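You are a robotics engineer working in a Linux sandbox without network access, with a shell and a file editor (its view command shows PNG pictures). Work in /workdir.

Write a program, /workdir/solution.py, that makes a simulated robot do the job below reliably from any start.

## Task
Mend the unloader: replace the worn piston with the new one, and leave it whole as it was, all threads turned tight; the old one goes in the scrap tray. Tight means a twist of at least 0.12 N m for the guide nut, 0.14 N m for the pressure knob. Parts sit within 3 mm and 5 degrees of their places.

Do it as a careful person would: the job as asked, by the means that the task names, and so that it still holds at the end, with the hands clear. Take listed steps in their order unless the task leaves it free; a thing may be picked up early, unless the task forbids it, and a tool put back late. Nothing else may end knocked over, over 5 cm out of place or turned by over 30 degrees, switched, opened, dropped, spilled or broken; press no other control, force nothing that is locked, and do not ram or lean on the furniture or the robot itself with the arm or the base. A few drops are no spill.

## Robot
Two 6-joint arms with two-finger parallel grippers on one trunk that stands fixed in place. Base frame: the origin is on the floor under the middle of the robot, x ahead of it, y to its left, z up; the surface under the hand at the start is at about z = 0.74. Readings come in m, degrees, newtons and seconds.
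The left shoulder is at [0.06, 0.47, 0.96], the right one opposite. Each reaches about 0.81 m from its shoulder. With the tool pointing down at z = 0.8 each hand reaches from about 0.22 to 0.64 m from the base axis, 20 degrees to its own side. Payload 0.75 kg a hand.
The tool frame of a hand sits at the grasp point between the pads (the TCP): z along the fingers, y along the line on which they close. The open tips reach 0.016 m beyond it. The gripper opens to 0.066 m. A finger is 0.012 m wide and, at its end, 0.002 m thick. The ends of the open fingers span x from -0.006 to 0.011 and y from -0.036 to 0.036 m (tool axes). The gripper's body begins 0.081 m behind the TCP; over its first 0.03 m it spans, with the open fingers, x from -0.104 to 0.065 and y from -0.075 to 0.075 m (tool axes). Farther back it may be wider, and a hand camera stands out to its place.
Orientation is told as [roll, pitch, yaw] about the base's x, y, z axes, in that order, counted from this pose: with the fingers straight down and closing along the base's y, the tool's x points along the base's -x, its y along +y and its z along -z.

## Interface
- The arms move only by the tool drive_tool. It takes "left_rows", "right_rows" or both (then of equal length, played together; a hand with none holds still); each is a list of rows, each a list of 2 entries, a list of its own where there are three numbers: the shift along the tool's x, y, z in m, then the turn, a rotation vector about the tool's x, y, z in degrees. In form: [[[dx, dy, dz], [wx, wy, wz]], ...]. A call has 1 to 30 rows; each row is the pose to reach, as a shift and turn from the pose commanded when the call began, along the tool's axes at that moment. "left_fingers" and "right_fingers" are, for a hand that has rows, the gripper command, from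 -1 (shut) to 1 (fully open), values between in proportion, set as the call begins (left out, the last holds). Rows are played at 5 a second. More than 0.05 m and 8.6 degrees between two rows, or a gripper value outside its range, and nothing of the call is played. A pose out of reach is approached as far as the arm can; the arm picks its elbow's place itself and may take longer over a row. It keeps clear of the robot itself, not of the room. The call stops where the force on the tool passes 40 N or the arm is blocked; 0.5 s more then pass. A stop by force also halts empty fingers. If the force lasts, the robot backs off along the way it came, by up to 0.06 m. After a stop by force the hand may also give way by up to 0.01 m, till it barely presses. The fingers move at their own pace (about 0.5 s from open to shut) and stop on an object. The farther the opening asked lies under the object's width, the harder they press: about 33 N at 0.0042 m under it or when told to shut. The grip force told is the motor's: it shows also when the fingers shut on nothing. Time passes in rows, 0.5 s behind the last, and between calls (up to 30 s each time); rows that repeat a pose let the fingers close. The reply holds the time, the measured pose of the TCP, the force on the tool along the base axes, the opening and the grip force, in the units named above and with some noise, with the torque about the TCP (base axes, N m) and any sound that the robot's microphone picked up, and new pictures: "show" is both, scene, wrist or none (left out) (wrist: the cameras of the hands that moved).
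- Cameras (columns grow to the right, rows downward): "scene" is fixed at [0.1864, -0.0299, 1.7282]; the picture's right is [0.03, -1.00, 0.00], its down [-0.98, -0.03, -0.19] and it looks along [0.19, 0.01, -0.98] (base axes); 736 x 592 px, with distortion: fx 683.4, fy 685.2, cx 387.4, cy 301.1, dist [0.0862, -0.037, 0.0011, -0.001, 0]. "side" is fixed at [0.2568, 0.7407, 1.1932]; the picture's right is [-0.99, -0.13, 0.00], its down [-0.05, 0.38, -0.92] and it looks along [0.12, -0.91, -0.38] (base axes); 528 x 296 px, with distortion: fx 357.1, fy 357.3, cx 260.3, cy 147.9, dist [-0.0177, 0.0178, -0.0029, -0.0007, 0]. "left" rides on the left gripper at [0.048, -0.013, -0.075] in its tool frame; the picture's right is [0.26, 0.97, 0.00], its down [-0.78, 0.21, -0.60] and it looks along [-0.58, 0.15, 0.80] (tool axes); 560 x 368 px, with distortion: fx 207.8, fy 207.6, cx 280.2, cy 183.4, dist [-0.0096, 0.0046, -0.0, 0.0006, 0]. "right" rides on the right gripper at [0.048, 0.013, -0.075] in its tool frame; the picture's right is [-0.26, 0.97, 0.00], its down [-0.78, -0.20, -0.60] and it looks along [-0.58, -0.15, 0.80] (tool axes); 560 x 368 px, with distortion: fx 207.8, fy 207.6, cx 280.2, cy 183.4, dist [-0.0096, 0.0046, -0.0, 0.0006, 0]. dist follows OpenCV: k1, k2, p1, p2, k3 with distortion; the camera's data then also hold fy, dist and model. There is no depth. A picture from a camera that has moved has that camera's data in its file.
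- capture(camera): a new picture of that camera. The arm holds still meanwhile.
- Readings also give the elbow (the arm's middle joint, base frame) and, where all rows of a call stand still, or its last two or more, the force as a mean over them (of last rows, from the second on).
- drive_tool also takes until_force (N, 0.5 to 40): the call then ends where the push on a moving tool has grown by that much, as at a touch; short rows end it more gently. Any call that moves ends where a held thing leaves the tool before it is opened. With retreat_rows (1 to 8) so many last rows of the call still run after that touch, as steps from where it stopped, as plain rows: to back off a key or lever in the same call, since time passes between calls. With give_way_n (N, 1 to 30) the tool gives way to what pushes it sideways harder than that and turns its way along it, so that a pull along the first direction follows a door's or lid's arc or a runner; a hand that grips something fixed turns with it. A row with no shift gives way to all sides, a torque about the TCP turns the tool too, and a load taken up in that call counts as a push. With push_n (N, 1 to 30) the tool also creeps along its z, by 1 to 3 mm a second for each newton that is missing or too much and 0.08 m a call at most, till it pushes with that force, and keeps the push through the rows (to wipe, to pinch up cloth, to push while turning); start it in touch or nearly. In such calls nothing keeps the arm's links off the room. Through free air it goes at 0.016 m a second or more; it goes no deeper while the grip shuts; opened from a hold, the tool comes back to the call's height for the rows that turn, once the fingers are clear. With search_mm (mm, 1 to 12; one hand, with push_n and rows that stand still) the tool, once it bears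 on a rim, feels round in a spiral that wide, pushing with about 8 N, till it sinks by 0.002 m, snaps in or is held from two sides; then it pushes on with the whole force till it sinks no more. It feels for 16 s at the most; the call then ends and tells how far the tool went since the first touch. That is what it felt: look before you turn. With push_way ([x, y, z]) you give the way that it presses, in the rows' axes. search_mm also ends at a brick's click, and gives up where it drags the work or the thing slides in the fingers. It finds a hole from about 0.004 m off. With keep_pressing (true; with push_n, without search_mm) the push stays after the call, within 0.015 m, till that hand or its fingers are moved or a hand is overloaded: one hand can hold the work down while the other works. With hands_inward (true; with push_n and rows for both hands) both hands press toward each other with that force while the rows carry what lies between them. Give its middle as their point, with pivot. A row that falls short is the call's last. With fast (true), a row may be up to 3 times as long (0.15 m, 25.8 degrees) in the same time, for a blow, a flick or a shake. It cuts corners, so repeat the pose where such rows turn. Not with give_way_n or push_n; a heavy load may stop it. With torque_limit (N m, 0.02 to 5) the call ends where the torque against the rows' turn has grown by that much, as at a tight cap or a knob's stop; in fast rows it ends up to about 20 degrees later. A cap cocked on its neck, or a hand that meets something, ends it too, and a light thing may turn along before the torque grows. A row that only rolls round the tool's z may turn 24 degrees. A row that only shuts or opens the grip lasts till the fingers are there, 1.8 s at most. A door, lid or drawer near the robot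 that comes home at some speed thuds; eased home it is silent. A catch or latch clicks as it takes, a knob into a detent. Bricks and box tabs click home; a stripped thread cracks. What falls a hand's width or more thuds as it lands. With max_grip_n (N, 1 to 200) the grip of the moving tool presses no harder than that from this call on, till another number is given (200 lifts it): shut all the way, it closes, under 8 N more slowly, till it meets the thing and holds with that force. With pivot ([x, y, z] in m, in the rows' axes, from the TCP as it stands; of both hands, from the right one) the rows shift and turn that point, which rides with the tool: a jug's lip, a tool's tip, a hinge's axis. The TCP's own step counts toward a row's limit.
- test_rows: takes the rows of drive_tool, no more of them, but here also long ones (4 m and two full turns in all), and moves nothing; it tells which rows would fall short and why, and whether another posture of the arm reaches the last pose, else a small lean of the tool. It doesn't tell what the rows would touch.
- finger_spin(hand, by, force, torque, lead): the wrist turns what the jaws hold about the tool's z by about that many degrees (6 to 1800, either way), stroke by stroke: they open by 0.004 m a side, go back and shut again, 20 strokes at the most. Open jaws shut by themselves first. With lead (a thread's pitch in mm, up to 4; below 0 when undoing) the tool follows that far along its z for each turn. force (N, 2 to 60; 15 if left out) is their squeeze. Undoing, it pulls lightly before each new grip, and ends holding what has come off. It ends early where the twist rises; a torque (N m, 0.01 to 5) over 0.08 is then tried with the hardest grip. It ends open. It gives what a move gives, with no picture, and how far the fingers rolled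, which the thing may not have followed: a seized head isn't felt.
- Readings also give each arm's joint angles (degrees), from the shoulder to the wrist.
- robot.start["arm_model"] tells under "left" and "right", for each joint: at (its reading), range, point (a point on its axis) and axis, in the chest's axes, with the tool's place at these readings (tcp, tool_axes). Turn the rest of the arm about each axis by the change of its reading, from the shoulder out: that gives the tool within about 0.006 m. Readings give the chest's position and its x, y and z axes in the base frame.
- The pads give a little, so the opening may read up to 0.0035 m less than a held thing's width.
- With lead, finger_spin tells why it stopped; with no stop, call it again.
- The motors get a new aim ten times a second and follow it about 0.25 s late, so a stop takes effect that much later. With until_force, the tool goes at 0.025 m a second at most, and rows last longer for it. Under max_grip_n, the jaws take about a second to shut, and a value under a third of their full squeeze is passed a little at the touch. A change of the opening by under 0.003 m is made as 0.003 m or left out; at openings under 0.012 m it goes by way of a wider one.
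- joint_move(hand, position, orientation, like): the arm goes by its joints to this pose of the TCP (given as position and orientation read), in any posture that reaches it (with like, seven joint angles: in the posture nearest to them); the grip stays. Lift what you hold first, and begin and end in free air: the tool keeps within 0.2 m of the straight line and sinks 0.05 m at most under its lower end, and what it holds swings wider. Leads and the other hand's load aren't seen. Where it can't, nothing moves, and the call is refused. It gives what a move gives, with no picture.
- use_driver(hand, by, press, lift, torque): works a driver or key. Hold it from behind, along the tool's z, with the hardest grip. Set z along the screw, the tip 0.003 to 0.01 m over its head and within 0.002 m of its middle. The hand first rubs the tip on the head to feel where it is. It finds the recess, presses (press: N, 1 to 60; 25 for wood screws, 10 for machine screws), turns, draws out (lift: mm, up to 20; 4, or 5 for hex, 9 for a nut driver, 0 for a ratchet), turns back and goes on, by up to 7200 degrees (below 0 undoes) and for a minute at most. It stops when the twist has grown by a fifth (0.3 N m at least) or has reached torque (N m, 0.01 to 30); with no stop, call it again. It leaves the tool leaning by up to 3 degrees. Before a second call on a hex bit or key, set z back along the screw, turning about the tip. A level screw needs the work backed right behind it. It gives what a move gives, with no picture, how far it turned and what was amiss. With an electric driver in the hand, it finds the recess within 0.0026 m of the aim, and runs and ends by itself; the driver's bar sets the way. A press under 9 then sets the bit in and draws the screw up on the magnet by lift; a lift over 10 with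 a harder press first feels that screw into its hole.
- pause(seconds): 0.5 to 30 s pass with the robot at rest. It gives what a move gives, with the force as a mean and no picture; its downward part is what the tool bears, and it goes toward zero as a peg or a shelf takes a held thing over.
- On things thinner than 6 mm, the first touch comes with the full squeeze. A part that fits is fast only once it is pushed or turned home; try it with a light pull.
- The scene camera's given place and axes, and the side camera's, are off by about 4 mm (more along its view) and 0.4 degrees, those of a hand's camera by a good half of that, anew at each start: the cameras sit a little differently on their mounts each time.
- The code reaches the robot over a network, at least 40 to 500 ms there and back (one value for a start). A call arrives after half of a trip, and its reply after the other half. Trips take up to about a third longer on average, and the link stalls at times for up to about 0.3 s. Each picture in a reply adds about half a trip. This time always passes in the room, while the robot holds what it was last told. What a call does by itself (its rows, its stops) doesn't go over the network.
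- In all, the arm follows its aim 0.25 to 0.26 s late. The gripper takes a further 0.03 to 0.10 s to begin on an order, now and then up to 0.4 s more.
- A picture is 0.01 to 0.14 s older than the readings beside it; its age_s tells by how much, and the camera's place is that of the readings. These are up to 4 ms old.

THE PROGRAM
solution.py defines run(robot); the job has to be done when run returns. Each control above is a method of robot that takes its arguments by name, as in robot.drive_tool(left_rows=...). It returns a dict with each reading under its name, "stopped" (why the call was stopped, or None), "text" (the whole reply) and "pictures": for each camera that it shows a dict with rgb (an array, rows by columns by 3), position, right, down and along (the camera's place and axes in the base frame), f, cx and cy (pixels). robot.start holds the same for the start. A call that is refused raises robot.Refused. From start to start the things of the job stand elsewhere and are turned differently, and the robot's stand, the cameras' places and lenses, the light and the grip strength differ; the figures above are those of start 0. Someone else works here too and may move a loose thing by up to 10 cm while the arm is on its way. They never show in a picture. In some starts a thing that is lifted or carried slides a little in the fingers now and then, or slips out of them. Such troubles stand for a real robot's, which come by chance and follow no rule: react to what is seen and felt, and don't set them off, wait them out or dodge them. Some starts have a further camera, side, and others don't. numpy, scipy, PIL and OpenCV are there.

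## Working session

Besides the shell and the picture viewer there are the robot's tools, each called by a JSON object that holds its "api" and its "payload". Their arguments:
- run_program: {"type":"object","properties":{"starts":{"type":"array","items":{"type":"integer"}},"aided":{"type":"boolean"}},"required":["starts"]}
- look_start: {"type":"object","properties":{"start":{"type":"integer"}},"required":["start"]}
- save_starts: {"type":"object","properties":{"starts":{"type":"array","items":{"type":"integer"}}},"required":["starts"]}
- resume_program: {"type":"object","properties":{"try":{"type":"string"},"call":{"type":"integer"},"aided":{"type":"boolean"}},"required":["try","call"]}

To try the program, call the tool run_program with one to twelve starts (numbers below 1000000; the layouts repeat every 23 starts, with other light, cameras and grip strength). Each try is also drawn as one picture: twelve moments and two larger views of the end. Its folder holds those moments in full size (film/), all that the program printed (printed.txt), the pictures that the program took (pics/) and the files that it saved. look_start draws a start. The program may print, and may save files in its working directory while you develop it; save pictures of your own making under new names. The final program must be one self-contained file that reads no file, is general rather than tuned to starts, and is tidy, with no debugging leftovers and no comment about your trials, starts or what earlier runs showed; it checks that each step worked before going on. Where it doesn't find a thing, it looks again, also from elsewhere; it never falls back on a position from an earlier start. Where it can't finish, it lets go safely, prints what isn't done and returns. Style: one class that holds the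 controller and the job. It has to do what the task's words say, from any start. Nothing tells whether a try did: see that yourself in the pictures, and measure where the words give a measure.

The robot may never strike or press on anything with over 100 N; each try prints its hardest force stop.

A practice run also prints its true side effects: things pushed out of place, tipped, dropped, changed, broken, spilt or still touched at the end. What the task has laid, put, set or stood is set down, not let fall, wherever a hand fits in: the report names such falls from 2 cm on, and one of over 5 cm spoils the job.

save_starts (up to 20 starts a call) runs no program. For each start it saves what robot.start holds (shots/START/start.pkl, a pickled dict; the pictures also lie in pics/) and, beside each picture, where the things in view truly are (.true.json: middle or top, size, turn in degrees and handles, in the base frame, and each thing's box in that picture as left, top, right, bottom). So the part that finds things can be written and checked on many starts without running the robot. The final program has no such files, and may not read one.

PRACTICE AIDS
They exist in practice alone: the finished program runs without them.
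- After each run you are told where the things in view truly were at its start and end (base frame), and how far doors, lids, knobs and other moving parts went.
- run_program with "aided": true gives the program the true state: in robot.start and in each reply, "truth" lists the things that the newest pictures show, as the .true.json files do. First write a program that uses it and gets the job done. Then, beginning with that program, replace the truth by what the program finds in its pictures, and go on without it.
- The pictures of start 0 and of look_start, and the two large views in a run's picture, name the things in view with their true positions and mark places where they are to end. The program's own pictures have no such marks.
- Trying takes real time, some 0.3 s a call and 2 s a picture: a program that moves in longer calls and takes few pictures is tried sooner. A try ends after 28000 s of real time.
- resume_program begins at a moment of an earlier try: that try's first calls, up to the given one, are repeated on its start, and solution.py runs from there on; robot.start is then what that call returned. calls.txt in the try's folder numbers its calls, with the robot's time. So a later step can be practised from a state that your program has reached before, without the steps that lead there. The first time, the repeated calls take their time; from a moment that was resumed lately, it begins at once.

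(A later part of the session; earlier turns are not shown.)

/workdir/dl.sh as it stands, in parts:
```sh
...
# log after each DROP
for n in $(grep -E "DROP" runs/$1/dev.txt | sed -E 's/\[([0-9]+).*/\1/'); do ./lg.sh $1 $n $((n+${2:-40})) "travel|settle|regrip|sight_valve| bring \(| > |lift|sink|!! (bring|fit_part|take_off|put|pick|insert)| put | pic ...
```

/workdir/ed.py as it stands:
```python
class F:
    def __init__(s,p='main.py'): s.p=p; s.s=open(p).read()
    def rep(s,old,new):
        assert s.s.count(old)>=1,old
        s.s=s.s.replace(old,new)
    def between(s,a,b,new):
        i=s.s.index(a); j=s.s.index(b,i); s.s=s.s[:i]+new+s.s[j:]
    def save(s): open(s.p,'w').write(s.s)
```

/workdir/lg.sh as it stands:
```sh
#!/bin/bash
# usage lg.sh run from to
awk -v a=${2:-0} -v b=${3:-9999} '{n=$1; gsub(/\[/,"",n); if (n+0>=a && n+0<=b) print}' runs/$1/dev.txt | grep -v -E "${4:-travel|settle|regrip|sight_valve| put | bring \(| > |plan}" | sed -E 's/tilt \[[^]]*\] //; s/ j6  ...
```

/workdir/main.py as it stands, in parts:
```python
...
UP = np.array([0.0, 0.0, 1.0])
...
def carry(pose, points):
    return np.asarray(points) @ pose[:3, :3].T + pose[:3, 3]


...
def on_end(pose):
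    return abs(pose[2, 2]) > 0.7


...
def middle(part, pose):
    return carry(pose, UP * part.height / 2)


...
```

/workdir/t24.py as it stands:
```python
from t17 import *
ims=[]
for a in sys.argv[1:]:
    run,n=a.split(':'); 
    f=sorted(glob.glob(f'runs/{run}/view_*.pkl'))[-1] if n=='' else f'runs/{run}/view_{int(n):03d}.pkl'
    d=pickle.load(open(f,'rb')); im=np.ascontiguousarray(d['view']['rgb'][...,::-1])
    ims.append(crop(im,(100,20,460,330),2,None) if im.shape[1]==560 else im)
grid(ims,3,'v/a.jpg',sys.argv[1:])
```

```bash
cd /workdir; ./lg.sh 034_start101 0 400 "travel|settle|regrip|sight_valve| bring \(| > |lift|sink|plan|!! (bring|fit_part|take_off|put|pick|insert)| put | pick " 200
```

```text
[3 8s] survey tray [-72.7 174.8] true [-75. 173.] ya new [-142. 43.] yaw 83.0 tilt 0 z [ 0. 64.]
[15 38s] examine (12) = True est [-141. 43.6 -0. ] yaw 0 tilt 0.0 true [-142. 43.] yaw 83.0 tilt 0 z [ 0. 64.]
[15 38s] search (12) est [-141. 43.6 -0. ] yaw 0 tilt 0.0 true [-142. 43.] yaw 83.0 tilt 0 z [ 0. 64.]
[47 111s] unscrew (32) tcp [ 0.5 0.7 81.9] yaw 46 open 55.9/0N Fz 1
[52 120s] check_hold (1) = fit n103 0.84 x[-1.1 -0.3 -0.5 -0.1 -0. -0. ] est [ -2.4 -1.6 115.1] yaw 47 tilt 0.4 true [-1. -1.] yaw 107.0 tilt 0 z [116. 182.]
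[56 127s] check_hold (1) = fit n84 0.67 x[-0.2 0.1 0.2 -0.1 0. -0. ] est [ 28.9 -132.4 48. ] yaw 34 tilt 0.3 true [ 31. -132.] yaw 94.0 tilt 0 z [ 48. 114.]
[60 136s] take_off (45) tcp [ 30. -129.3 24.5] yaw 33 open 54.9/0N Fz 2
[67 150s] check_hold (1) = fit n41 0.95 x[-0.3 0.1 -1.5 -0. 0. -0. ] est [ -1.5 -1.4 105.9] yaw 47 tilt 0.4 true [-1. -1.] yaw -90.0 tilt 0 z [108. 140.]
[71 157s] check_hold (1) = fit n42 0.93 x[ 0. -0.1 0. -0. 0. -0. ] est [-115.3 -23.9 47. ] yaw 55 tilt 0.1 true [-115. -25.] yaw -81.0 tilt 0 z [48. 80.]
[74 164s] take_off (14) tcp [-115.6 -24.7 22.6] yaw 55 open 34.8/0N Fz 0
[102 225s] unscrew (28) tcp [ 0.5 1. 87.6] yaw 90 open 40.5/0N Fz -0
[107 235s] check_hold (1) = fit n49 0.64 x[-0.3 -0.3 0.1 0. -0. -0. ] est [ 0.2 0.1 110. ] yaw 30 tilt 0.2 true [1. 0.] yaw 59.0 tilt 0 z [110. 127.]
[111 242s] check_hold (1) = fit n68 0.79 x[-0.2 0.1 0.1 0. -0.1 -0. ] est [-125.9 -99.3 45.8] yaw 50 tilt 0.4 true [-124. -100.] yaw 79.0 tilt 0 z [45. 62.]
[114 249s] take_off (40) tcp [-125.5 -98.5 24.4] yaw 50 open 42.2/0N Fz 2
[122 264s] check_hold (1) = fit n45 0.75 x[-0.9 0.1 1.4 0.2 -2.1 0. ] est [-3.5 -3.1 71.2] yaw 47 tilt 3.9 true [0. 0.] yaw -90.0 tilt 1 z [ 72. 136.]
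[126 272s] check_hold (1) = fit n51 1.00 x[-0.5 -0.3 0.7 -0. 0.7 -0. ] est [-86.8 143.5 51.2] yaw 62 tilt 5.7 true [-88. 140.] yaw -75.0 tilt 4 z [ 51. 117.]
[127 272s] check_tray (1) tcp [-89.1 139.7 96.9] yaw 62 open 8.7/33N Fz 1
[134 286s] locate (1) est [-140.9 43.7 -0. ] yaw 0 tilt 0.0 true [-142. 43.] yaw 83.0 tilt 0 z [ 0. 64.]
[138 292s] check_hold (1) = fit n45 0.78 x[-0.6 0.1 -0. 0. -0. -0. ] est [-141.6 43.4 -0. ] yaw 62 tilt 0.2 true [-141. 43.] yaw 83.0 tilt 1 z [ 0. 64.]
[140 295s] check_hold (1) = fit n51 0.91 x[ 0.4 -0.1 -0.9 0.1 -0.2 0. ] est [-140.9 44.1 25.7] yaw 62 tilt 0.3 true [-141. 43.] yaw 83.0 tilt 1 z [27. 91.]
[143 301s] check_hold (1) = fit n45 0.85 x[ 0.3 -0.1 -0.4 0.1 -0.2 -0. ] est [-35.1 9.9 76.9] yaw 46 tilt 0.4 true [-35. 10.] yaw 67.0 tilt 1 z [ 78. 143.]
[145 304s] check_hold (1) = fit n46 0.88 x[ 0. -0. -0. -0. 0. -0.] est [-0.3 0. 79.8] yaw 47 tilt 0.1 true [0. 0.] yaw 68.0 tilt 1 z [ 81. 146.]
[154 320s] insert (14) = True tcp [-0.3 0.5 88.1] yaw 47 open 8.7/33N Fz -1
[157 325s] fit_part (26) tcp [-0.3 0.6 88.4] yaw 47 open 25.0/0N Fz -1
[160 330s] locate (1) est [-123.9 -99. -0.1] yaw 49 tilt 0.0 true [-124. -100.] yaw 79.0 tilt 0 z [ 0. 17.]
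[163 334s] check_hold (1) = fit n74 0.84 x[-0.8 -0.2 0.1 -0. -0. 0. ] est [-125.3 -98.8 0. ] yaw 49 tilt 0.0 true [-124. -100.] yaw 79.0 tilt 0 z [ 0. 17.]
[165 338s] check_hold (1) = fit n72 0.81 x[-0.3 0.1 1. -0. -0.2 -0. ] est [-124.8 -99. 28.7] yaw 49 tilt 0.1 true [-123. -100.] yaw 79.0 tilt 0 z [28. 45.]
[168 344s] check_hold (1) = fit n37 0.52 x[-0.1 -0. 0.2 0. 0.1 0. ] est [-36.4 -27.4 116.1] yaw 47 tilt 0.3 true [-35. -27.] yaw 77.0 tilt 0 z [115. 133.]
[170 346s] check_hold (1) = fit n47 0.58 x[-0.1 0.1 -2. 0. -0. -0. ] est [ 2.8 0.1 112.2] yaw 47 tilt 0.1 true [3. 0.] yaw 77.0 tilt 5 z [110. 130.]
[179 364s] insert (14) = True tcp [ 1.2 2.2 89. ] yaw 47 open 23.0/33N Fz 5
[203 416s] >> drive_tool stopped in row 9 (right hand): the torque grew by the amount asked; the commanded pose is now the measured one
[209 427s] tighten (6) = True tcp [-2.3 0.2 86. ] yaw -16 open 23.1/32N Fz -0
[211 430s] screw_on (29) = True tcp [-2.3 0.4 85.9] yaw 41 open 40.1/0N Fz 0
[211 430s] fit_part (54) tcp [-2.3 0.4 85.9] yaw 41 open 40.1/0N Fz 0
[215 437s] !! locate LookupError('the spring is not where it was') tcp [-115.8 -25.2 62.1] yaw 55 open 35.0/0N Fz -0
[218 445s] survey tray [-72.7 174.8] true [-75. 173.] ya pres[ 32. -129.] yaw 94.0 tilt 0 z [ 0. 66.]; spri[-178. -10.] yaw -81.0 tilt 0 z [ 0. 32.]; worn[-91. 137.] yaw -75.0 tilt 0 z [ 4. 68.]
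[220 450s] examine (2) = True est [-178.3 -9.3 -0. ] yaw -0 tilt 0.0 true [-178. -10.] yaw -81.0 tilt 0 z [ 0. 32.]
[220 450s] search (2) est [-178.3 -9.3 -0. ] yaw -0 tilt 0.0 true [-178. -10.] yaw -81.0 tilt 0 z [ 0. 32.]
[223 455s] locate (1) est [-178.6 -9.9 2.1] yaw 0 tilt 0.0 true [-178. -10.] yaw -81.0 tilt 0 z [ 0. 32.]
[227 462s] check_hold (1) = fit n24 0.56 x[-1. -0.3 -0.1 0. -0. 0. ] est [-178.4 -11.1 2. ] yaw 63 tilt 0.1 true [-177. -11.] yaw -80.0 tilt 0 z [ 0. 32.]
[229 465s] check_hold (1) = fit n41 0.91 x[ 1.1 0.2 -2.4 -0.1 -0.2 -0. ] est [-179. -11.5 22.7] yaw 63 tilt 0.3 true [-178. -12.] yaw -80.0 tilt 0 z [23. 55.]
[231 467s] check_hold (1) = fit n39 0.89 x[ 0.3 0.1 -0.4 -0. -0. -0. ] est [-178.3 -10.6 25.2] yaw 63 tilt 0.2 true [-177. -12.] yaw -81.0 tilt 0 z [26. 58.]
[234 473s] check_hold (1) = fit n30 0.86 x[ 0.1 0. -0.2 -0. 0. 0. ] est [-40.4 -3.2 113.2] yaw 47 tilt 0.7 true [-39. -4.] yaw -97.0 tilt 1 z [114. 147.]
[236 476s] check_hold (1) = fit n37 0.90 x[-0.1 0.1 -0. -0. 0.1 0. ] est [ -0.2 -0.1 116.5] yaw 47 tilt 0.5 true [1. 0.] yaw -97.0 tilt 0 z [118. 150.]
[243 489s] insert (12) = True tcp [ 0.7 0.6 101.1] yaw 47 open 20.2/13N Fz -0
[246 493s] fit_part (26) tcp [ 0.7 0.7 101.2] yaw 47 open 35.4/0N Fz -1
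[249 498s] locate (1) est [ 30.5 -129.7 0. ] yaw -0 tilt 0.0 true [ 32. -129.] yaw 94.0 tilt 0 z [ 0. 66.]
[253 506s] check_hold (1) = fit n108 0.86 x[-1.4 -0.2 0.2 -0. 0. 0. ] est [ 28.5 -129.2 0.2] yaw 34 tilt 0.3 true [ 31. -129.] yaw 94.0 tilt 0 z [ 0. 67.]
[255 509s] check_hold (1) = fit n106 0.85 x[ 0. 0.1 -0.2 -0.3 0.5 -0. ] est [ 29.1 -128.2 27. ] yaw 34 tilt 0.8 true [ 32. -128.] yaw 94.0 tilt 0 z [27. 94.]
[258 514s] check_hold (1) = fit n100 0.81 x[ 0. -0.3 -0.3 -0. 0.1 -0. ] est [ 9.1 -48. 122.8] yaw 47 tilt 0.4 true [ 11. -48.] yaw 107.0 tilt 0 z [124. 190.]
[260 518s] check_hold (1) = fit n97 0.80 x[-0. -0.1 0.1 -0.1 0. -0. ] est [ -0. 0.4 122.9] yaw 47 tilt 0.3 true [1. 1.] yaw 107.0 tilt 1 z [124. 190.]
[270 538s] insert (15) = True tcp [ 0.5 1. 81.3] yaw 47 open 39.9/33N Fz 8
[297 605s] >> drive_tool stopped in row 6 (right hand): the torque grew by the amount asked; the commanded pose is now the measured one
[303 614s] tighten (6) = True tcp [-0.7 -1.4 75.8] yaw 90 open 38.8/32N Fz -1
[305 617s] screw_on (32) = True tcp [ 0.1 -1.8 74.7] yaw 45 open 56.8/0N Fz -1
[305 617s] fit_part (59) tcp [ 0.1 -1.8 74.7] yaw 45 open 56.8/0N Fz -1
[308 625s] survey tray [-72.7 174.9] true [-75. 173.] ya worn[-91. 137.] yaw -75.0 tilt 0 z [ 4. 68.]
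[308 625s] inspect (3) tcp [-150.9 -351.3 309.4] yaw 1 open 56.8/0N Fz 0
[308 625s] end real 793
```

```bash
cd /workdir && python - <<'EOF'
from ed import F
f=F()
f.rep('''        spot = middle(part, part.pose)
        spot[2] = carry(part.pose, part.corners)[:, 2].min()
''','''        spot = middle(part, part.pose) - UP * (part.height / 2 if on_end(part.pose) else part.radius)
''')
f.save()
EOF
cat > sm.sh <<'EOF'
#!/bin/bash
# summary of troubles in runs
for d in runs/$1*; do echo "== $d $(tail -1 $d/dev.txt)"; grep -E "!! " $d/dev.txt | grep -v -E "!! (bring|fit_part|take_off|put|insert|travel|settle|lift|search|make_room)" | cut -c1-150; done
EOF
chmod +x sm.sh
```

```text
(no output)
```

{"api": "run_program", "payload": {"starts": [104,105,107,109,111,112], "aided": true}}

```text
start 104: the program ran to its end; ended at 603 s after 339 calls; force stops 0; side effects: none; picture: runs/035_start104/film.png
truly, at the start (base frame, m): new piston middle [0.309, -0.031, 0.772], turned -116.0 degrees; pressure knob middle [0.44, 0.03, 0.825], turned -90.0 degrees; scrap tray top [0.392, 0.221, 0.744], turned -121.0 degrees; piston collar middle [0.38, -0.135, 0.747], turned -90.0 degrees; scrap tray middle [0.392, 0.221, 0.753], turned -121.0 degrees; brush strip middle [0.41, -0.312, 0.758], turned 0.0 degrees; brush strip middle [0.41, -0.362, 0.758], turned 0.0 degrees; brush strip middle [0.41, -0.412, 0.758], turned 0.0 degrees; brush strip middle [0.41, -0.462, 0.758], turned 0.0 degrees; leaflet middle [0.72, -0.096, 0.873], turned -85.0 degrees
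truly, at the end (base frame, m): new piston middle [0.44, 0.03, 0.812], turned -106.0 degrees; guide nut middle [0.44, 0.03, 0.811], turned 24.0 degrees; pressure knob middle [0.44, 0.03, 0.825], turned 114.0 degrees; worn piston middle [0.39, 0.222, 0.776], turned -78.0 degrees; scrap tray top [0.392, 0.221, 0.744], turned -121.0 degrees; brush strip middle [0.41, -0.412, 0.758], turned 0.0 degrees; brush strip middle [0.41, -0.462, 0.758], turned 0.0 degrees; brush strip middle [0.41, -0.362, 0.758], turned 0.0 degrees; brush strip middle [0.41, -0.312, 0.758], turned 0.0 degrees; scrap tray middle [0.392, 0.221, 0.753], turned -121.0 degrees; piston collar middle [0.38, -0.135, 0.747], turned -90.0 degrees
The unloader is mended.

start 105: the program ran to its end; ended at 672 s after 386 calls; force stops 0; side effects: none; picture: runs/035_start105/film.png
truly, at the start (base frame, m): new piston middle [0.462, -0.115, 0.772], turned 54.0 degrees; pressure knob middle [0.44, 0.03, 0.825], turned -90.0 degrees; scrap tray top [0.373, 0.205, 0.744], turned -74.0 degrees; scrap tray middle [0.373, 0.205, 0.753], turned -74.0 degrees; piston collar middle [0.38, -0.135, 0.747], turned -90.0 degrees; brush strip middle [0.41, -0.312, 0.758], turned 0.0 degrees; brush strip middle [0.41, -0.362, 0.758], turned 0.0 degrees; leaflet middle [0.644, -0.077, 0.873], turned -84.0 degrees
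truly, at the end (base frame, m): new piston middle [0.44, 0.031, 0.812], turned 95.0 degrees; valve spring middle [0.441, 0.029, 0.835], turned -93.0 degrees; guide nut middle [0.44, 0.03, 0.811], turned 114.0 degrees; pressure knob middle [0.44, 0.03, 0.825], turned 118.0 degrees; worn piston middle [0.372, 0.209, 0.776], turned -51.0 degrees; scrap tray top [0.373, 0.205, 0.744], turned -74.0 degrees; brush strip middle [0.41, -0.412, 0.758], turned 0.0 degrees; brush strip middle [0.41, -0.462, 0.758], turned 0.0 degrees; brush strip middle [0.41, -0.362, 0.758], turned 0.0 degrees; brush strip middle [0.41, -0.312, 0.758], turned 0.0 degrees; scrap tray middle [0.373, 0.205, 0.753], turned -74.0 degrees; piston collar middle [0.38, -0.135, 0.747], turned -90.0 degrees
Trouble: the spring slipped out of the fingers.
The unloader is mended.

start 107: the program ran to its end; ended at 589 s after 353 calls; force stops 0; side effects: none; picture: runs/035_start107/film.png
truly, at the start (base frame, m): new piston middle [0.306, 0.003, 0.772], turned 133.0 degrees; pressure knob middle [0.44, 0.03, 0.825], turned -90.0 degrees; scrap tray top [0.387, 0.199, 0.744], turned -93.0 degrees; piston collar middle [0.38, -0.135, 0.747], turned -90.0 degrees; brush strip middle [0.41, -0.312, 0.758], turned 0.0 degrees; scrap tray middle [0.387, 0.199, 0.753], turned -93.0 degrees; brush strip middle [0.41, -0.362, 0.758], turned 0.0 degrees; brush strip middle [0.41, -0.412, 0.758], turned 0.0 degrees; leaflet middle [0.702, 0.039, 0.873], turned -74.0 degrees; brush strip middle [0.41, -0.462, 0.758], turned 0.0 degrees
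truly, at the end (base frame, m): new piston middle [0.44, 0.03, 0.812], turned 149.0 degrees; valve spring middle [0.44, 0.03, 0.835], turned -94.0 degrees; guide nut middle [0.44, 0.03, 0.811], turned 21.0 degrees; pressure knob middle [0.44, 0.03, 0.825], turned 120.0 degrees; worn piston middle [0.39, 0.199, 0.776], turned -80.0 degrees; scrap tray top [0.387, 0.199, 0.744], turned -93.0 degrees; brush strip middle [0.41, -0.412, 0.758], turned 0.0 degrees; brush strip middle [0.41, -0.462, 0.758], turned 0.0 degrees; brush strip middle [0.41, -0.362, 0.758], turned 0.0 degrees; brush strip middle [0.41, -0.312, 0.758], turned 0.0 degrees; scrap tray middle [0.387, 0.199, 0.753], turned -93.0 degrees; piston collar middle [0.38, -0.135, 0.747], turned -90.0 degrees
The unloader is mended.

start 109: the program ran to its end; ended at 637 s after 323 calls; force stops 0; side effects: none; picture: runs/035_start109/film.png
truly, at the start (base frame, m): new piston middle [0.429, -0.144, 0.772], turned 11.0 degrees; pressure knob middle [0.44, -0.07, 0.825], turned -90.0 degrees; scrap tray top [0.391, 0.135, 0.744], turned -87.0 degrees; piston collar middle [0.38, -0.235, 0.747], turned -90.0 degrees; scrap tray middle [0.391, 0.135, 0.753], turned -87.0 degrees; brush strip middle [0.41, -0.412, 0.758], turned 0.0 degrees; brush strip middle [0.41, -0.462, 0.758], turned 0.0 degrees; leaflet middle [0.749, -0.131, 0.873], turned -81.0 degrees; brush strip middle [0.41, -0.512, 0.758], turned 0.0 degrees
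truly, at the end (base frame, m): new piston middle [0.44, -0.07, 0.812], turned 16.0 degrees; pressure knob middle [0.44, -0.07, 0.825], turned 108.0 degrees; worn piston middle [0.366, 0.098, 0.776], turned -76.0 degrees; scrap tray top [0.391, 0.135, 0.744], turned -87.0 degrees; brush strip middle [0.41, -0.412, 0.758], turned 0.0 degrees; brush strip middle [0.41, -0.462, 0.758], turned 0.0 degrees; brush strip middle [0.41, -0.512, 0.758], turned 0.0 degrees; brush strip middle [0.41, -0.562, 0.758], turned 0.0 degrees; piston collar middle [0.38, -0.235, 0.747], turned -90.0 degrees; scrap tray middle [0.391, 0.135, 0.753], turned -87.0 degrees
Trouble: the spring slipped out of the fingers.
The unloader is mended.

start 111: the program ran to its end; ended at 636 s after 346 calls; force stops 0; side effects: none; picture: runs/035_start111/film.png
truly, at the start (base frame, m): new piston middle [0.481, -0.194, 0.772], turned -149.0 degrees; pressure knob middle [0.49, -0.07, 0.825], turned -90.0 degrees; scrap tray top [0.474, 0.121, 0.744], turned -81.0 degrees; scrap tray middle [0.474, 0.121, 0.753], turned -81.0 degrees; piston collar middle [0.43, -0.235, 0.747], turned -90.0 degrees; leaflet middle [0.711, -0.064, 0.873], turned -82.0 degrees; brush strip middle [0.46, -0.412, 0.758], turned 0.0 degrees
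truly, at the end (base frame, m): new piston middle [0.49, -0.07, 0.812], turned -149.0 degrees; pressure knob middle [0.49, -0.07, 0.825], turned 115.0 degrees; worn piston middle [0.45, 0.081, 0.776], turned -89.0 degrees; scrap tray top [0.474, 0.121, 0.744], turned -81.0 degrees; brush strip middle [0.46, -0.462, 0.758], turned 0.0 degrees; brush strip middle [0.46, -0.412, 0.758], turned 0.0 degrees; brush strip middle [0.46, -0.512, 0.758], turned 0.0 degrees; brush strip middle [0.46, -0.562, 0.758], turned 0.0 degrees; piston collar middle [0.43, -0.235, 0.747], turned -90.0 degrees
The unloader is mended.

start 112: the program ran to its end; ended at 756 s after 364 calls; force stops 0; side effects: none; picture: runs/035_start112/film.png
truly, at the start (base frame, m): new piston middle [0.425, -0.181, 0.772], turned 72.0 degrees; pressure knob middle [0.49, 0.08, 0.825], turned -90.0 degrees; scrap tray top [0.356, 0.181, 0.744], turned -111.0 degrees; piston collar middle [0.43, -0.085, 0.747], turned -90.0 degrees; brush strip middle [0.46, -0.262, 0.758], turned 0.0 degrees; brush strip middle [0.46, -0.312, 0.758], turned 0.0 degrees; brush strip middle [0.46, -0.362, 0.758], turned 0.0 degrees; scrap tray middle [0.356, 0.181, 0.753], turned -111.0 degrees; brush strip middle [0.46, -0.412, 0.758], turned 0.0 degrees
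truly, at the end (base frame, m): new piston middle [0.49, 0.08, 0.812], turned 106.0 degrees; valve spring middle [0.49, 0.079, 0.835], turned -89.0 degrees; guide nut middle [0.49, 0.08, 0.811], turned -15.0 degrees; pressure knob middle [0.49, 0.08, 0.825], turned 101.0 degrees; worn piston middle [0.353, 0.182, 0.776], turned -93.0 degrees; scrap tray top [0.356, 0.181, 0.744], turned -111.0 degrees; brush strip middle [0.46, -0.412, 0.758], turned 0.0 degrees; brush strip middle [0.46, -0.362, 0.758], turned 0.0 degrees; brush strip middle [0.46, -0.312, 0.758], turned 0.0 degrees; brush strip middle [0.46, -0.262, 0.758], turned 0.0 degrees; scrap tray middle [0.356, 0.181, 0.753], turned -111.0 degrees
Trouble: the guide nut is still on its thread.
The unloader is mended.
```

```bash
cd /workdir; ./sm.sh 035; for r in 105 109 112; do n=$(grep -m1 '!!' runs/035_start$r/dev.txt | sed -E 's/\[([0-9]+).*/\1/'); echo "--- $r"; ./lg.sh 035_start$r $((n-12)) $((n+50)) "travel|settle|regrip|sight_valve| bring \(| > |lift|sink|!! (bring|fit_part|take_off|put|insert)| put " 180; done
```

```text
== runs/035_start104 [339 603s] end real 656
== runs/035_start105 [386 671s] end real 731
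[269 480s]   !! pick LookupError('the spring slipped out of the fingers') tcp [-112.   -80.5   70.9] tilt [ 0.5 -0.6] yaw -62 j6 -2 el 44 open 6.4/0N 
== runs/035_start107 [353 589s] end real 621
== runs/035_start109 [323 636s] end real 677
[65 149s]   !! pick LookupError('the spring slipped out of the fingers') tcp [  0.1  -0.  131.5] tilt [ 0.2 -0. ] yaw 47 j6 -2 el 54 open 0.0/14N Fz -
== runs/035_start111 [346 636s] end real 675
== runs/035_start112 [364 755s] end real 751
[118 268s]   !! pick LookupError('the guide nut is still on its thread') tcp [-0.5  0.9 87.9] tilt [-0.2 -0. ] yaw -56 j6 15 el 41 open 42.0/0N Fz -2 
--- 105
[257 462s] tighten (5) = True tcp [-1.1 0.8 84.5] yaw -97 open 23.2/32N Fz 1
[258 463s] screw_on (34) = True tcp [-1.1 0.8 84.5] yaw -99 open 40.0/0N Fz 0
[258 463s] fit_part (61) tcp [-1.1 0.8 84.5] yaw -99 open 40.0/0N Fz 0
[258 463s] plan (0) = left lean 0>0 yaw -62 valve [447.6 33.3 819. ] tcp [-1.1 0.8 84.5] yaw -99 open 40.0/0N Fz 0
[262 470s] locate (1) est [-114.1 -78.1 -0. ] yaw -0 tilt 0.0 true [-112. -79.] yaw -104.0 tilt 0 z [ 0. 32.]
[262 470s] plan (0) = left lean 0>0 yaw -62 valve [447.6 33.3 819. ] tcp [-113.6 -78.2 57.5] yaw -62 open 35.1/0N Fz -2
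[266 475s] check_hold (1) = fit n25 0.57 x[-0.3 -0.5 0. 0. 0. -0. ] est [-114.3 -77.8 0. ] yaw -62 tilt 0.1 true [-112. -79.] yaw -104.0 tilt 0 z [ 0. 32.]
[268 477s] check_hold (1) = fit n48 0.96 x[-0.5 -0.1 0.6 -0. -1.4 -0. ] est [-113.8 -79.5 5. ] yaw -62 tilt 1.5 true [-112. -80.] yaw -107.0 tilt 0 z [ 5. 37.]
[269 477s] >> drive_tool stopped in row 6 (left hand): the held thing left the tool; the commanded pose is now the measured one
[269 480s] !! pick LookupError('the spring slipped out of the fingers') tcp [-112. -80.5 70.9] yaw -62 open 6.4/0N Fz 0
[272 488s] survey tray [-66. 178.8] true [-67. 175.] ya pres[-125. 1.] yaw 105.0 tilt 0 z [ 0. 66.]; spri[-112. -79.] yaw -107.0 tilt 0 z [ 0. 32.]; worn[-68. 179.] yaw -51.0 tilt 
[274 494s] examine (2) = True est [-113.1 -78.4 -0. ] yaw -0 tilt 0.0 true [-112. -79.] yaw -107.0 tilt 0 z [ 0. 32.]
[274 494s] search (2) est [-113.1 -78.4 -0. ] yaw -0 tilt 0.0 true [-112. -79.] yaw -107.0 tilt 0 z [ 0. 32.]
[274 494s] plan (0) = left lean 0>0 yaw -62 valve [447.6 33.3 819. ] tcp [-126.2 -42.8 94. ] yaw -62 open 66.1/0N Fz -0
[277 498s] locate (1) est [-113.7 -77.6 -0. ] yaw -0 tilt 0.0 true [-112. -79.] yaw -107.0 tilt 0 z [ 0. 32.]
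[277 498s] plan (0) = left lean 0>0 yaw -62 valve [447.6 33.3 819. ] tcp [-113.1 -76.5 61.8] yaw -62 open 35.1/0N Fz 0
[285 509s] check_hold (1) = fit n24 0.55 x[-0.5 -0.5 0. 0. 0. -0. ] est [-114.8 -77.6 0. ] yaw -62 tilt 0.1 true [-112. -79.] yaw -107.0 tilt 0 z [ 0. 32.]
[287 511s] check_hold (1) = fit n39 0.93 x[ 0.8 0.1 -2.2 0. -0.3 -0. ] est [-114.6 -77.9 24.1] yaw -62 tilt 0.1 true [-112. -79.] yaw -107.0 tilt 0 z [27. 59.]
[287 511s] pick (10) tcp [-114.3 -77.6 47.9] yaw -62 open 20.0/13N Fz 1
[290 516s] check_hold (1) = fit n38 0.86 x[ 0.3 0.2 -0.6 0. -0.1 0. ] est [-32.4 -21.3 115.8] yaw -48 tilt 0.5 true [-31. -21.] yaw -93.0 tilt 1 z [118. 151.]
[292 518s] check_hold (1) = fit n35 0.88 x[ 0. -0.1 -0. 0. 0. -0. ] est [ 1.9 -0.3 115.5] yaw -48 tilt 0.2 true [3. 0.] yaw -93.0 tilt 0 z [118. 150.]
[301 532s] insert (14) = True tcp [ 0.1 -0.3 100.8] yaw -48 open 20.0/12N Fz 2
[304 536s] fit_part (30) tcp [-1.2 0.5 96.6] yaw -48 open 34.8/0N Fz -0
[304 536s] plan (0) = left lean 0>0 yaw -59 valve [447.6 33.3 798. ] tcp [-1.2 0.5 96.6] yaw -48 open 34.8/0N Fz -0
[307 540s] locate (1) est [-125. 0.4 -0. ] yaw 0 tilt 0.0 true [-125. 1.] yaw 105.0 tilt 0 z [ 0. 66.]
[307 540s] plan (0) = left lean 0>0 yaw -59 valve [447.6 33.3 798. ] tcp [-127.6 -1. 98. ] yaw -59 open 54.8/0N Fz -0
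[315 551s] check_hold (1) = fit n104 0.86 x[-0.5 -0.5 -0.4 0. -0. -0. ] est [-125.3 0.9 -0.4] yaw -59 tilt 0.0 true [-124. 1.] yaw 106.0 tilt 0 z [ 0. 67.]
[317 554s] check_hold (1) = fit n100 0.83 x[-0. -0. -0.1 0.2 0.1 0. ] est [-124.8 0.8 27.7] yaw -59 tilt 0.5 true [-123. 1.] yaw 105.0 tilt 1 z [28. 95.]
[317 554s] pick (10) tcp [-123.6 -0.4 51.9] yaw -59 open 38.9/33N Fz -2
--- 109
[53 122s] check_hold (1) = fit n90 0.74 x[-0. -0.2 -0.1 -0.1 0.1 0. ] est [ -1.2 -0.3 113.8] yaw 47 tilt 0.4 true [ 0. -1.] yaw 108.0 tilt 0 z [115. 181.]
[53 122s] pick (7) tcp [ -1.4 0.5 139.1] yaw 47 open 39.8/33N Fz -2
[57 130s] check_hold (1) = fit n94 0.78 x[-0.2 0.4 0.4 -0.2 0.1 0. ] est [ 65.9 -135. 46.3] yaw 31 tilt 0.1 true [ 68. -135.] yaw 91.0 tilt 0 z [ 46. 113.]
[60 136s] take_off (45) tcp [ 68.2 -134.9 24.6] yaw 31 open 54.9/0N Fz 1
[60 136s] plan (0) = right lean 0>0 yaw 47 table [322. -68. 740.] tcp [ 68.2 -134.9 24.6] yaw 31 open 54.9/0N Fz 1
[65 146s] >> drive_tool stopped in row 8 (right hand): the held thing left the tool; the commanded pose is now the measured one
[65 149s] !! pick LookupError('the spring slipped out of the fingers') tcp [ 0.1 -0. 131.5] yaw 47 open 0.0/14N Fz -0
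[69 158s] survey tray [-46.2 205. ] true [-49. 205.] ya pres[ 70. -135.] yaw 92.0 tilt 0 z [ 0. 66.]; spri[1. 0.] yaw -87.0 tilt 0 z [ 79. 111.]; new [-11. -74.] yaw 11.0 tilt 0 z 
[73 168s] examine (4) = False est [ -0.2 -0.5 110.3] yaw 47 tilt 0.2 true [1. 0.] yaw -87.0 tilt 0 z [ 79. 111.]
[73 168s] search (4) est [ 0. 0. 79.] yaw 47 tilt 0.0 true [1. 0.] yaw -87.0 tilt 0 z [ 79. 111.]
[73 168s] plan (0) = right lean 0>0 yaw 47 table [322. -68. 740.] tcp [ 36.2 23.7 151.9] yaw 96 open 65.8/0N Fz 2
[80 182s] check_hold (1) = fit n42 1.00 x[ 0.5 -0.3 -1. 0. -0.2 0. ] est [ -0.2 -0. 108.9] yaw 47 tilt 0.1 true [1. 0.] yaw -88.0 tilt 0 z [110. 142.]
[80 182s] pick (7) tcp [ -0.4 0.1 132.3] yaw 47 open 20.0/13N Fz -2
[83 188s] check_hold (1) = fit n44 1.00 x[ 0.5 -0.2 -0.4 0. -0.1 0. ] est [-114. 0.6 46.6] yaw 57 tilt 0.1 true [-114. -1.] yaw -78.0 tilt 0 z [48. 80.]
[87 196s] take_off (14) tcp [-113.1 0.7 22.6] yaw 57 open 34.8/0N Fz 0
[115 258s] unscrew (28) tcp [-0.2 1. 89.1] yaw 90 open 40.3/0N Fz 2
[115 258s] plan (0) = right lean 0>0 yaw 29 table [ 320. -140. 740.] tcp [-0.2 1. 89.1] yaw 90 open 40.3/0N Fz 2
--- 112
[111 254s] unscrew (27) tcp [ 0.3 -1.1 90. ] yaw 4 open 40.3/0N Fz 1
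[111 254s] plan (0) = left lean 0>0 yaw -56 table [344. -32. 740.] tcp [ 0.3 -1.1 90. ] yaw 4 open 40.3/0N Fz 1
[118 268s] !! pick LookupError('the guide nut is still on its thread') tcp [-0.5 0.9 87.9] yaw -56 open 42.0/0N Fz -2
[120 273s] survey tray [-134. 100.5] true [-134. 101.] pres[ 34. 139.] yaw 118.0 tilt 0 z [ 0. 66.]; spri[-115. -39.] yaw -101.0 tilt 0 z [ 0. 32.]; new [ -65. -261.] yaw 72.0 tilt
[129 295s] unscrew (9) tcp [ 0.1 -0.8 89.3] yaw 4 open 40.3/0N Fz 0
[129 295s] plan (0) = left lean 0>0 yaw -56 table [462. 286. 740.] tcp [ 0.1 -0.8 89.3] yaw 4 open 40.3/0N Fz 0
[134 305s] check_hold (1) = fit n38 0.54 x[-0.3 -0.1 -0.9 0. -0.1 -0. ] est [ -0.2 0.8 110.5] yaw -56 tilt 0.2 true [0. 0.] yaw -28.0 tilt 0 z [113. 130.]
[134 305s] pick (5) tcp [ -0.2 1. 135.5] yaw -56 open 23.0/34N Fz -1
[137 311s] check_hold (1) = fit n51 0.61 x[-0.3 -0.2 0.5 0. -0. -0. ] est [-25.1 206.8 48.7] yaw -25 tilt 0.4 true [-24. 206.] yaw 4.0 tilt 1 z [49. 66.]
[140 317s] take_off (20) tcp [-25.2 208.7 24.5] yaw -25 open 42.0/0N Fz 0
[140 317s] plan (0) = left lean 0>0 yaw -43 tray [352. 178. 744.] tcp [-25.2 208.7 24.5] yaw -25 open 42.0/0N Fz 0
[146 330s] check_hold (1) = fit n30 0.52 x[-0.6 0.7 2.7 -0.3 -3.6 -0. ] est [-5.2 5.5 68. ] yaw -42 tilt 14.4 true [ 1. -1.] yaw -90.0 tilt 0 z [ 76. 140.]
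[148 332s] check_hold (1) = fit n27 0.47 x[-0. 0.1 0.2 0. -0.1 0. ] est [-6.7 7.1 70.7] yaw -42 tilt 14.9 true [-1. 0.] yaw -90.0 tilt 1 z [ 78. 143.]
[150 335s] check_hold (1) = fit n31 0.54 x[ 0.4 -0. -0.1 -0. -0.3 0. ] est [-5.7 6.6 72.4] yaw -42 tilt 14.4 true [0. 0.] yaw -90.0 tilt 0 z [ 80. 144.]
[150 335s] pick (10) tcp [ -0.4 0.6 125.9] yaw -42 open 8.6/33N Fz 0
[150 335s] plan (0) = left lean 0>0 yaw -43 tray [352. 178. 744.] tcp [ -0.4 0.6 125.9] yaw -42 open 8.6/33N Fz 0
[154 343s] check_hold (1) = fit n38 0.93 x[-0.2 -0.1 0.5 0.1 0.6 0. ] est [-129.7 95.7 50.6] yaw -45 tilt 10.9 true [-139. 104.] yaw -93.0 tilt 13 z [ 54. 121.]
[155 343s] check_tray (1) tcp [-141.3 105.9 102. ] yaw -45 open 8.6/34N Fz -2
[158 350s] plan (0) = right lean 0>0 yaw 38 table [362. -34. 740.] tcp [-139.3 103.8 58. ] yaw -45 open 24.7/0N Fz -1
[162 361s] locate (1) est [ -64.5 -261.2 -0. ] yaw -0 tilt 0.0 true [ -65. -261.] yaw 72.0 tilt 0 z [ 0. 64.]
[162 361s] plan (0) = right lean 0>0 yaw 38 table [362. -34. 740.] tcp [ -62.7 -264.3 90.7] yaw 38 open 25.0/0N Fz -1
[168 371s] check_hold (1) = fit n38 0.67 x[ 0.5 -0.4 0. 0. -0. 0. ] est [ -63.4 -261.8 0. ] yaw 38 tilt 0.2 true [ -65. -261.] yaw 72.0 tilt 0 z [ 0. 64.]
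```

```bash
cd /workdir && python t24.py 035_start112:146 035_start112:150 035_start112:154; ./lg.sh 035_start112 140 158 "xxx" 170 | head -30
```

```text
[140 317s] put (6) tcp [-25.2 208.7 24.5] yaw -25 open 42.0/0N Fz 0
[140 317s] bring (11) tcp [-25.2 208.7 24.5] yaw -25 open 42.0/0N Fz 0
[140 317s] take_off (20) tcp [-25.2 208.7 24.5] yaw -25 open 42.0/0N Fz 0
[140 317s] > bring worn piston tray real 323
[140 317s] plan (0) = left lean 0>0 yaw -43 tray [352. 178. 744.] tcp [-25.2 208.7 24.5] yaw -25 open 42.0/0N Fz 0
[142 323s] travel (2) tcp [ 0.6 0.2 133.1] yaw -43 open 25.2/0N Fz 0
[143 326s] travel (1) tcp [-0.4 0.5 85.9] yaw -42 open 25.2/0N Fz 0
[143 326s] settle (0) tcp [-0.4 0.5 85.9] yaw -42 open 25.2/0N Fz 0
[146 330s] check_hold (1) = fit n30 0.52 x[-0.6 0.7 2.7 -0.3 -3.6 -0. ] est [-5.2 5.5 68. ] yaw -42 tilt 14.4 true [ 1. -1.] yaw -90.0 tilt 0 z [ 76. 140.]
[148 332s] check_hold (1) = fit n27 0.47 x[-0. 0.1 0.2 0. -0.1 0. ] est [-6.7 7.1 70.7] yaw -42 tilt 14.9 true [-1. 0.] yaw -90.0 tilt 1 z [ 78. 143.]
[150 335s] check_hold (1) = fit n31 0.54 x[ 0.4 -0. -0.1 -0. -0.3 0. ] est [-5.7 6.6 72.4] yaw -42 tilt 14.4 true [0. 0.] yaw -90.0 tilt 0 z [ 80. 144.]
[150 335s] lift (6) tcp [ -0.4 0.6 125.9] yaw -42 open 8.6/33N Fz 0
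[150 335s] pick (10) tcp [ -0.4 0.6 125.9] yaw -42 open 8.6/33N Fz 0
[150 335s] plan (0) = left lean 0>0 yaw -43 tray [352. 178. 744.] tcp [ -0.4 0.6 125.9] yaw -42 open 8.6/33N Fz 0
[153 343s] travel (3) tcp [-141.3 105.9 102. ] yaw -45 open 8.6/34N Fz -2
[154 343s] check_hold (1) = fit n38 0.93 x[-0.2 -0.1 0.5 0.1 0.6 0. ] est [-129.7 95.7 50.6] yaw -45 tilt 10.9 true [-139. 104.] yaw -93.0 tilt 13 z [ 54. 121.]
[155 343s] check_tray (1) tcp [-141.3 105.9 102. ] yaw -45 open 8.6/34N Fz -2
[157 348s] sink (1) = 0.0005 tcp [-139.3 103.9 57.9] yaw -45 open 8.6/33N Fz -1
[158 350s] put (8) tcp [-139.3 103.8 58. ] yaw -45 open 24.7/0N Fz -1
[158 350s] bring (18) tcp [-139.3 103.8 58. ] yaw -45 open 24.7/0N Fz -1
[158 350s] > fit_part new piston real 356
[158 350s] > bring new piston valve real 356
[158 350s] plan (0) = right lean 0>0 yaw 38 table [362. -34. 740.] tcp [-139.3 103.8 58. ] yaw -45 open 24.7/0N Fz -1
```

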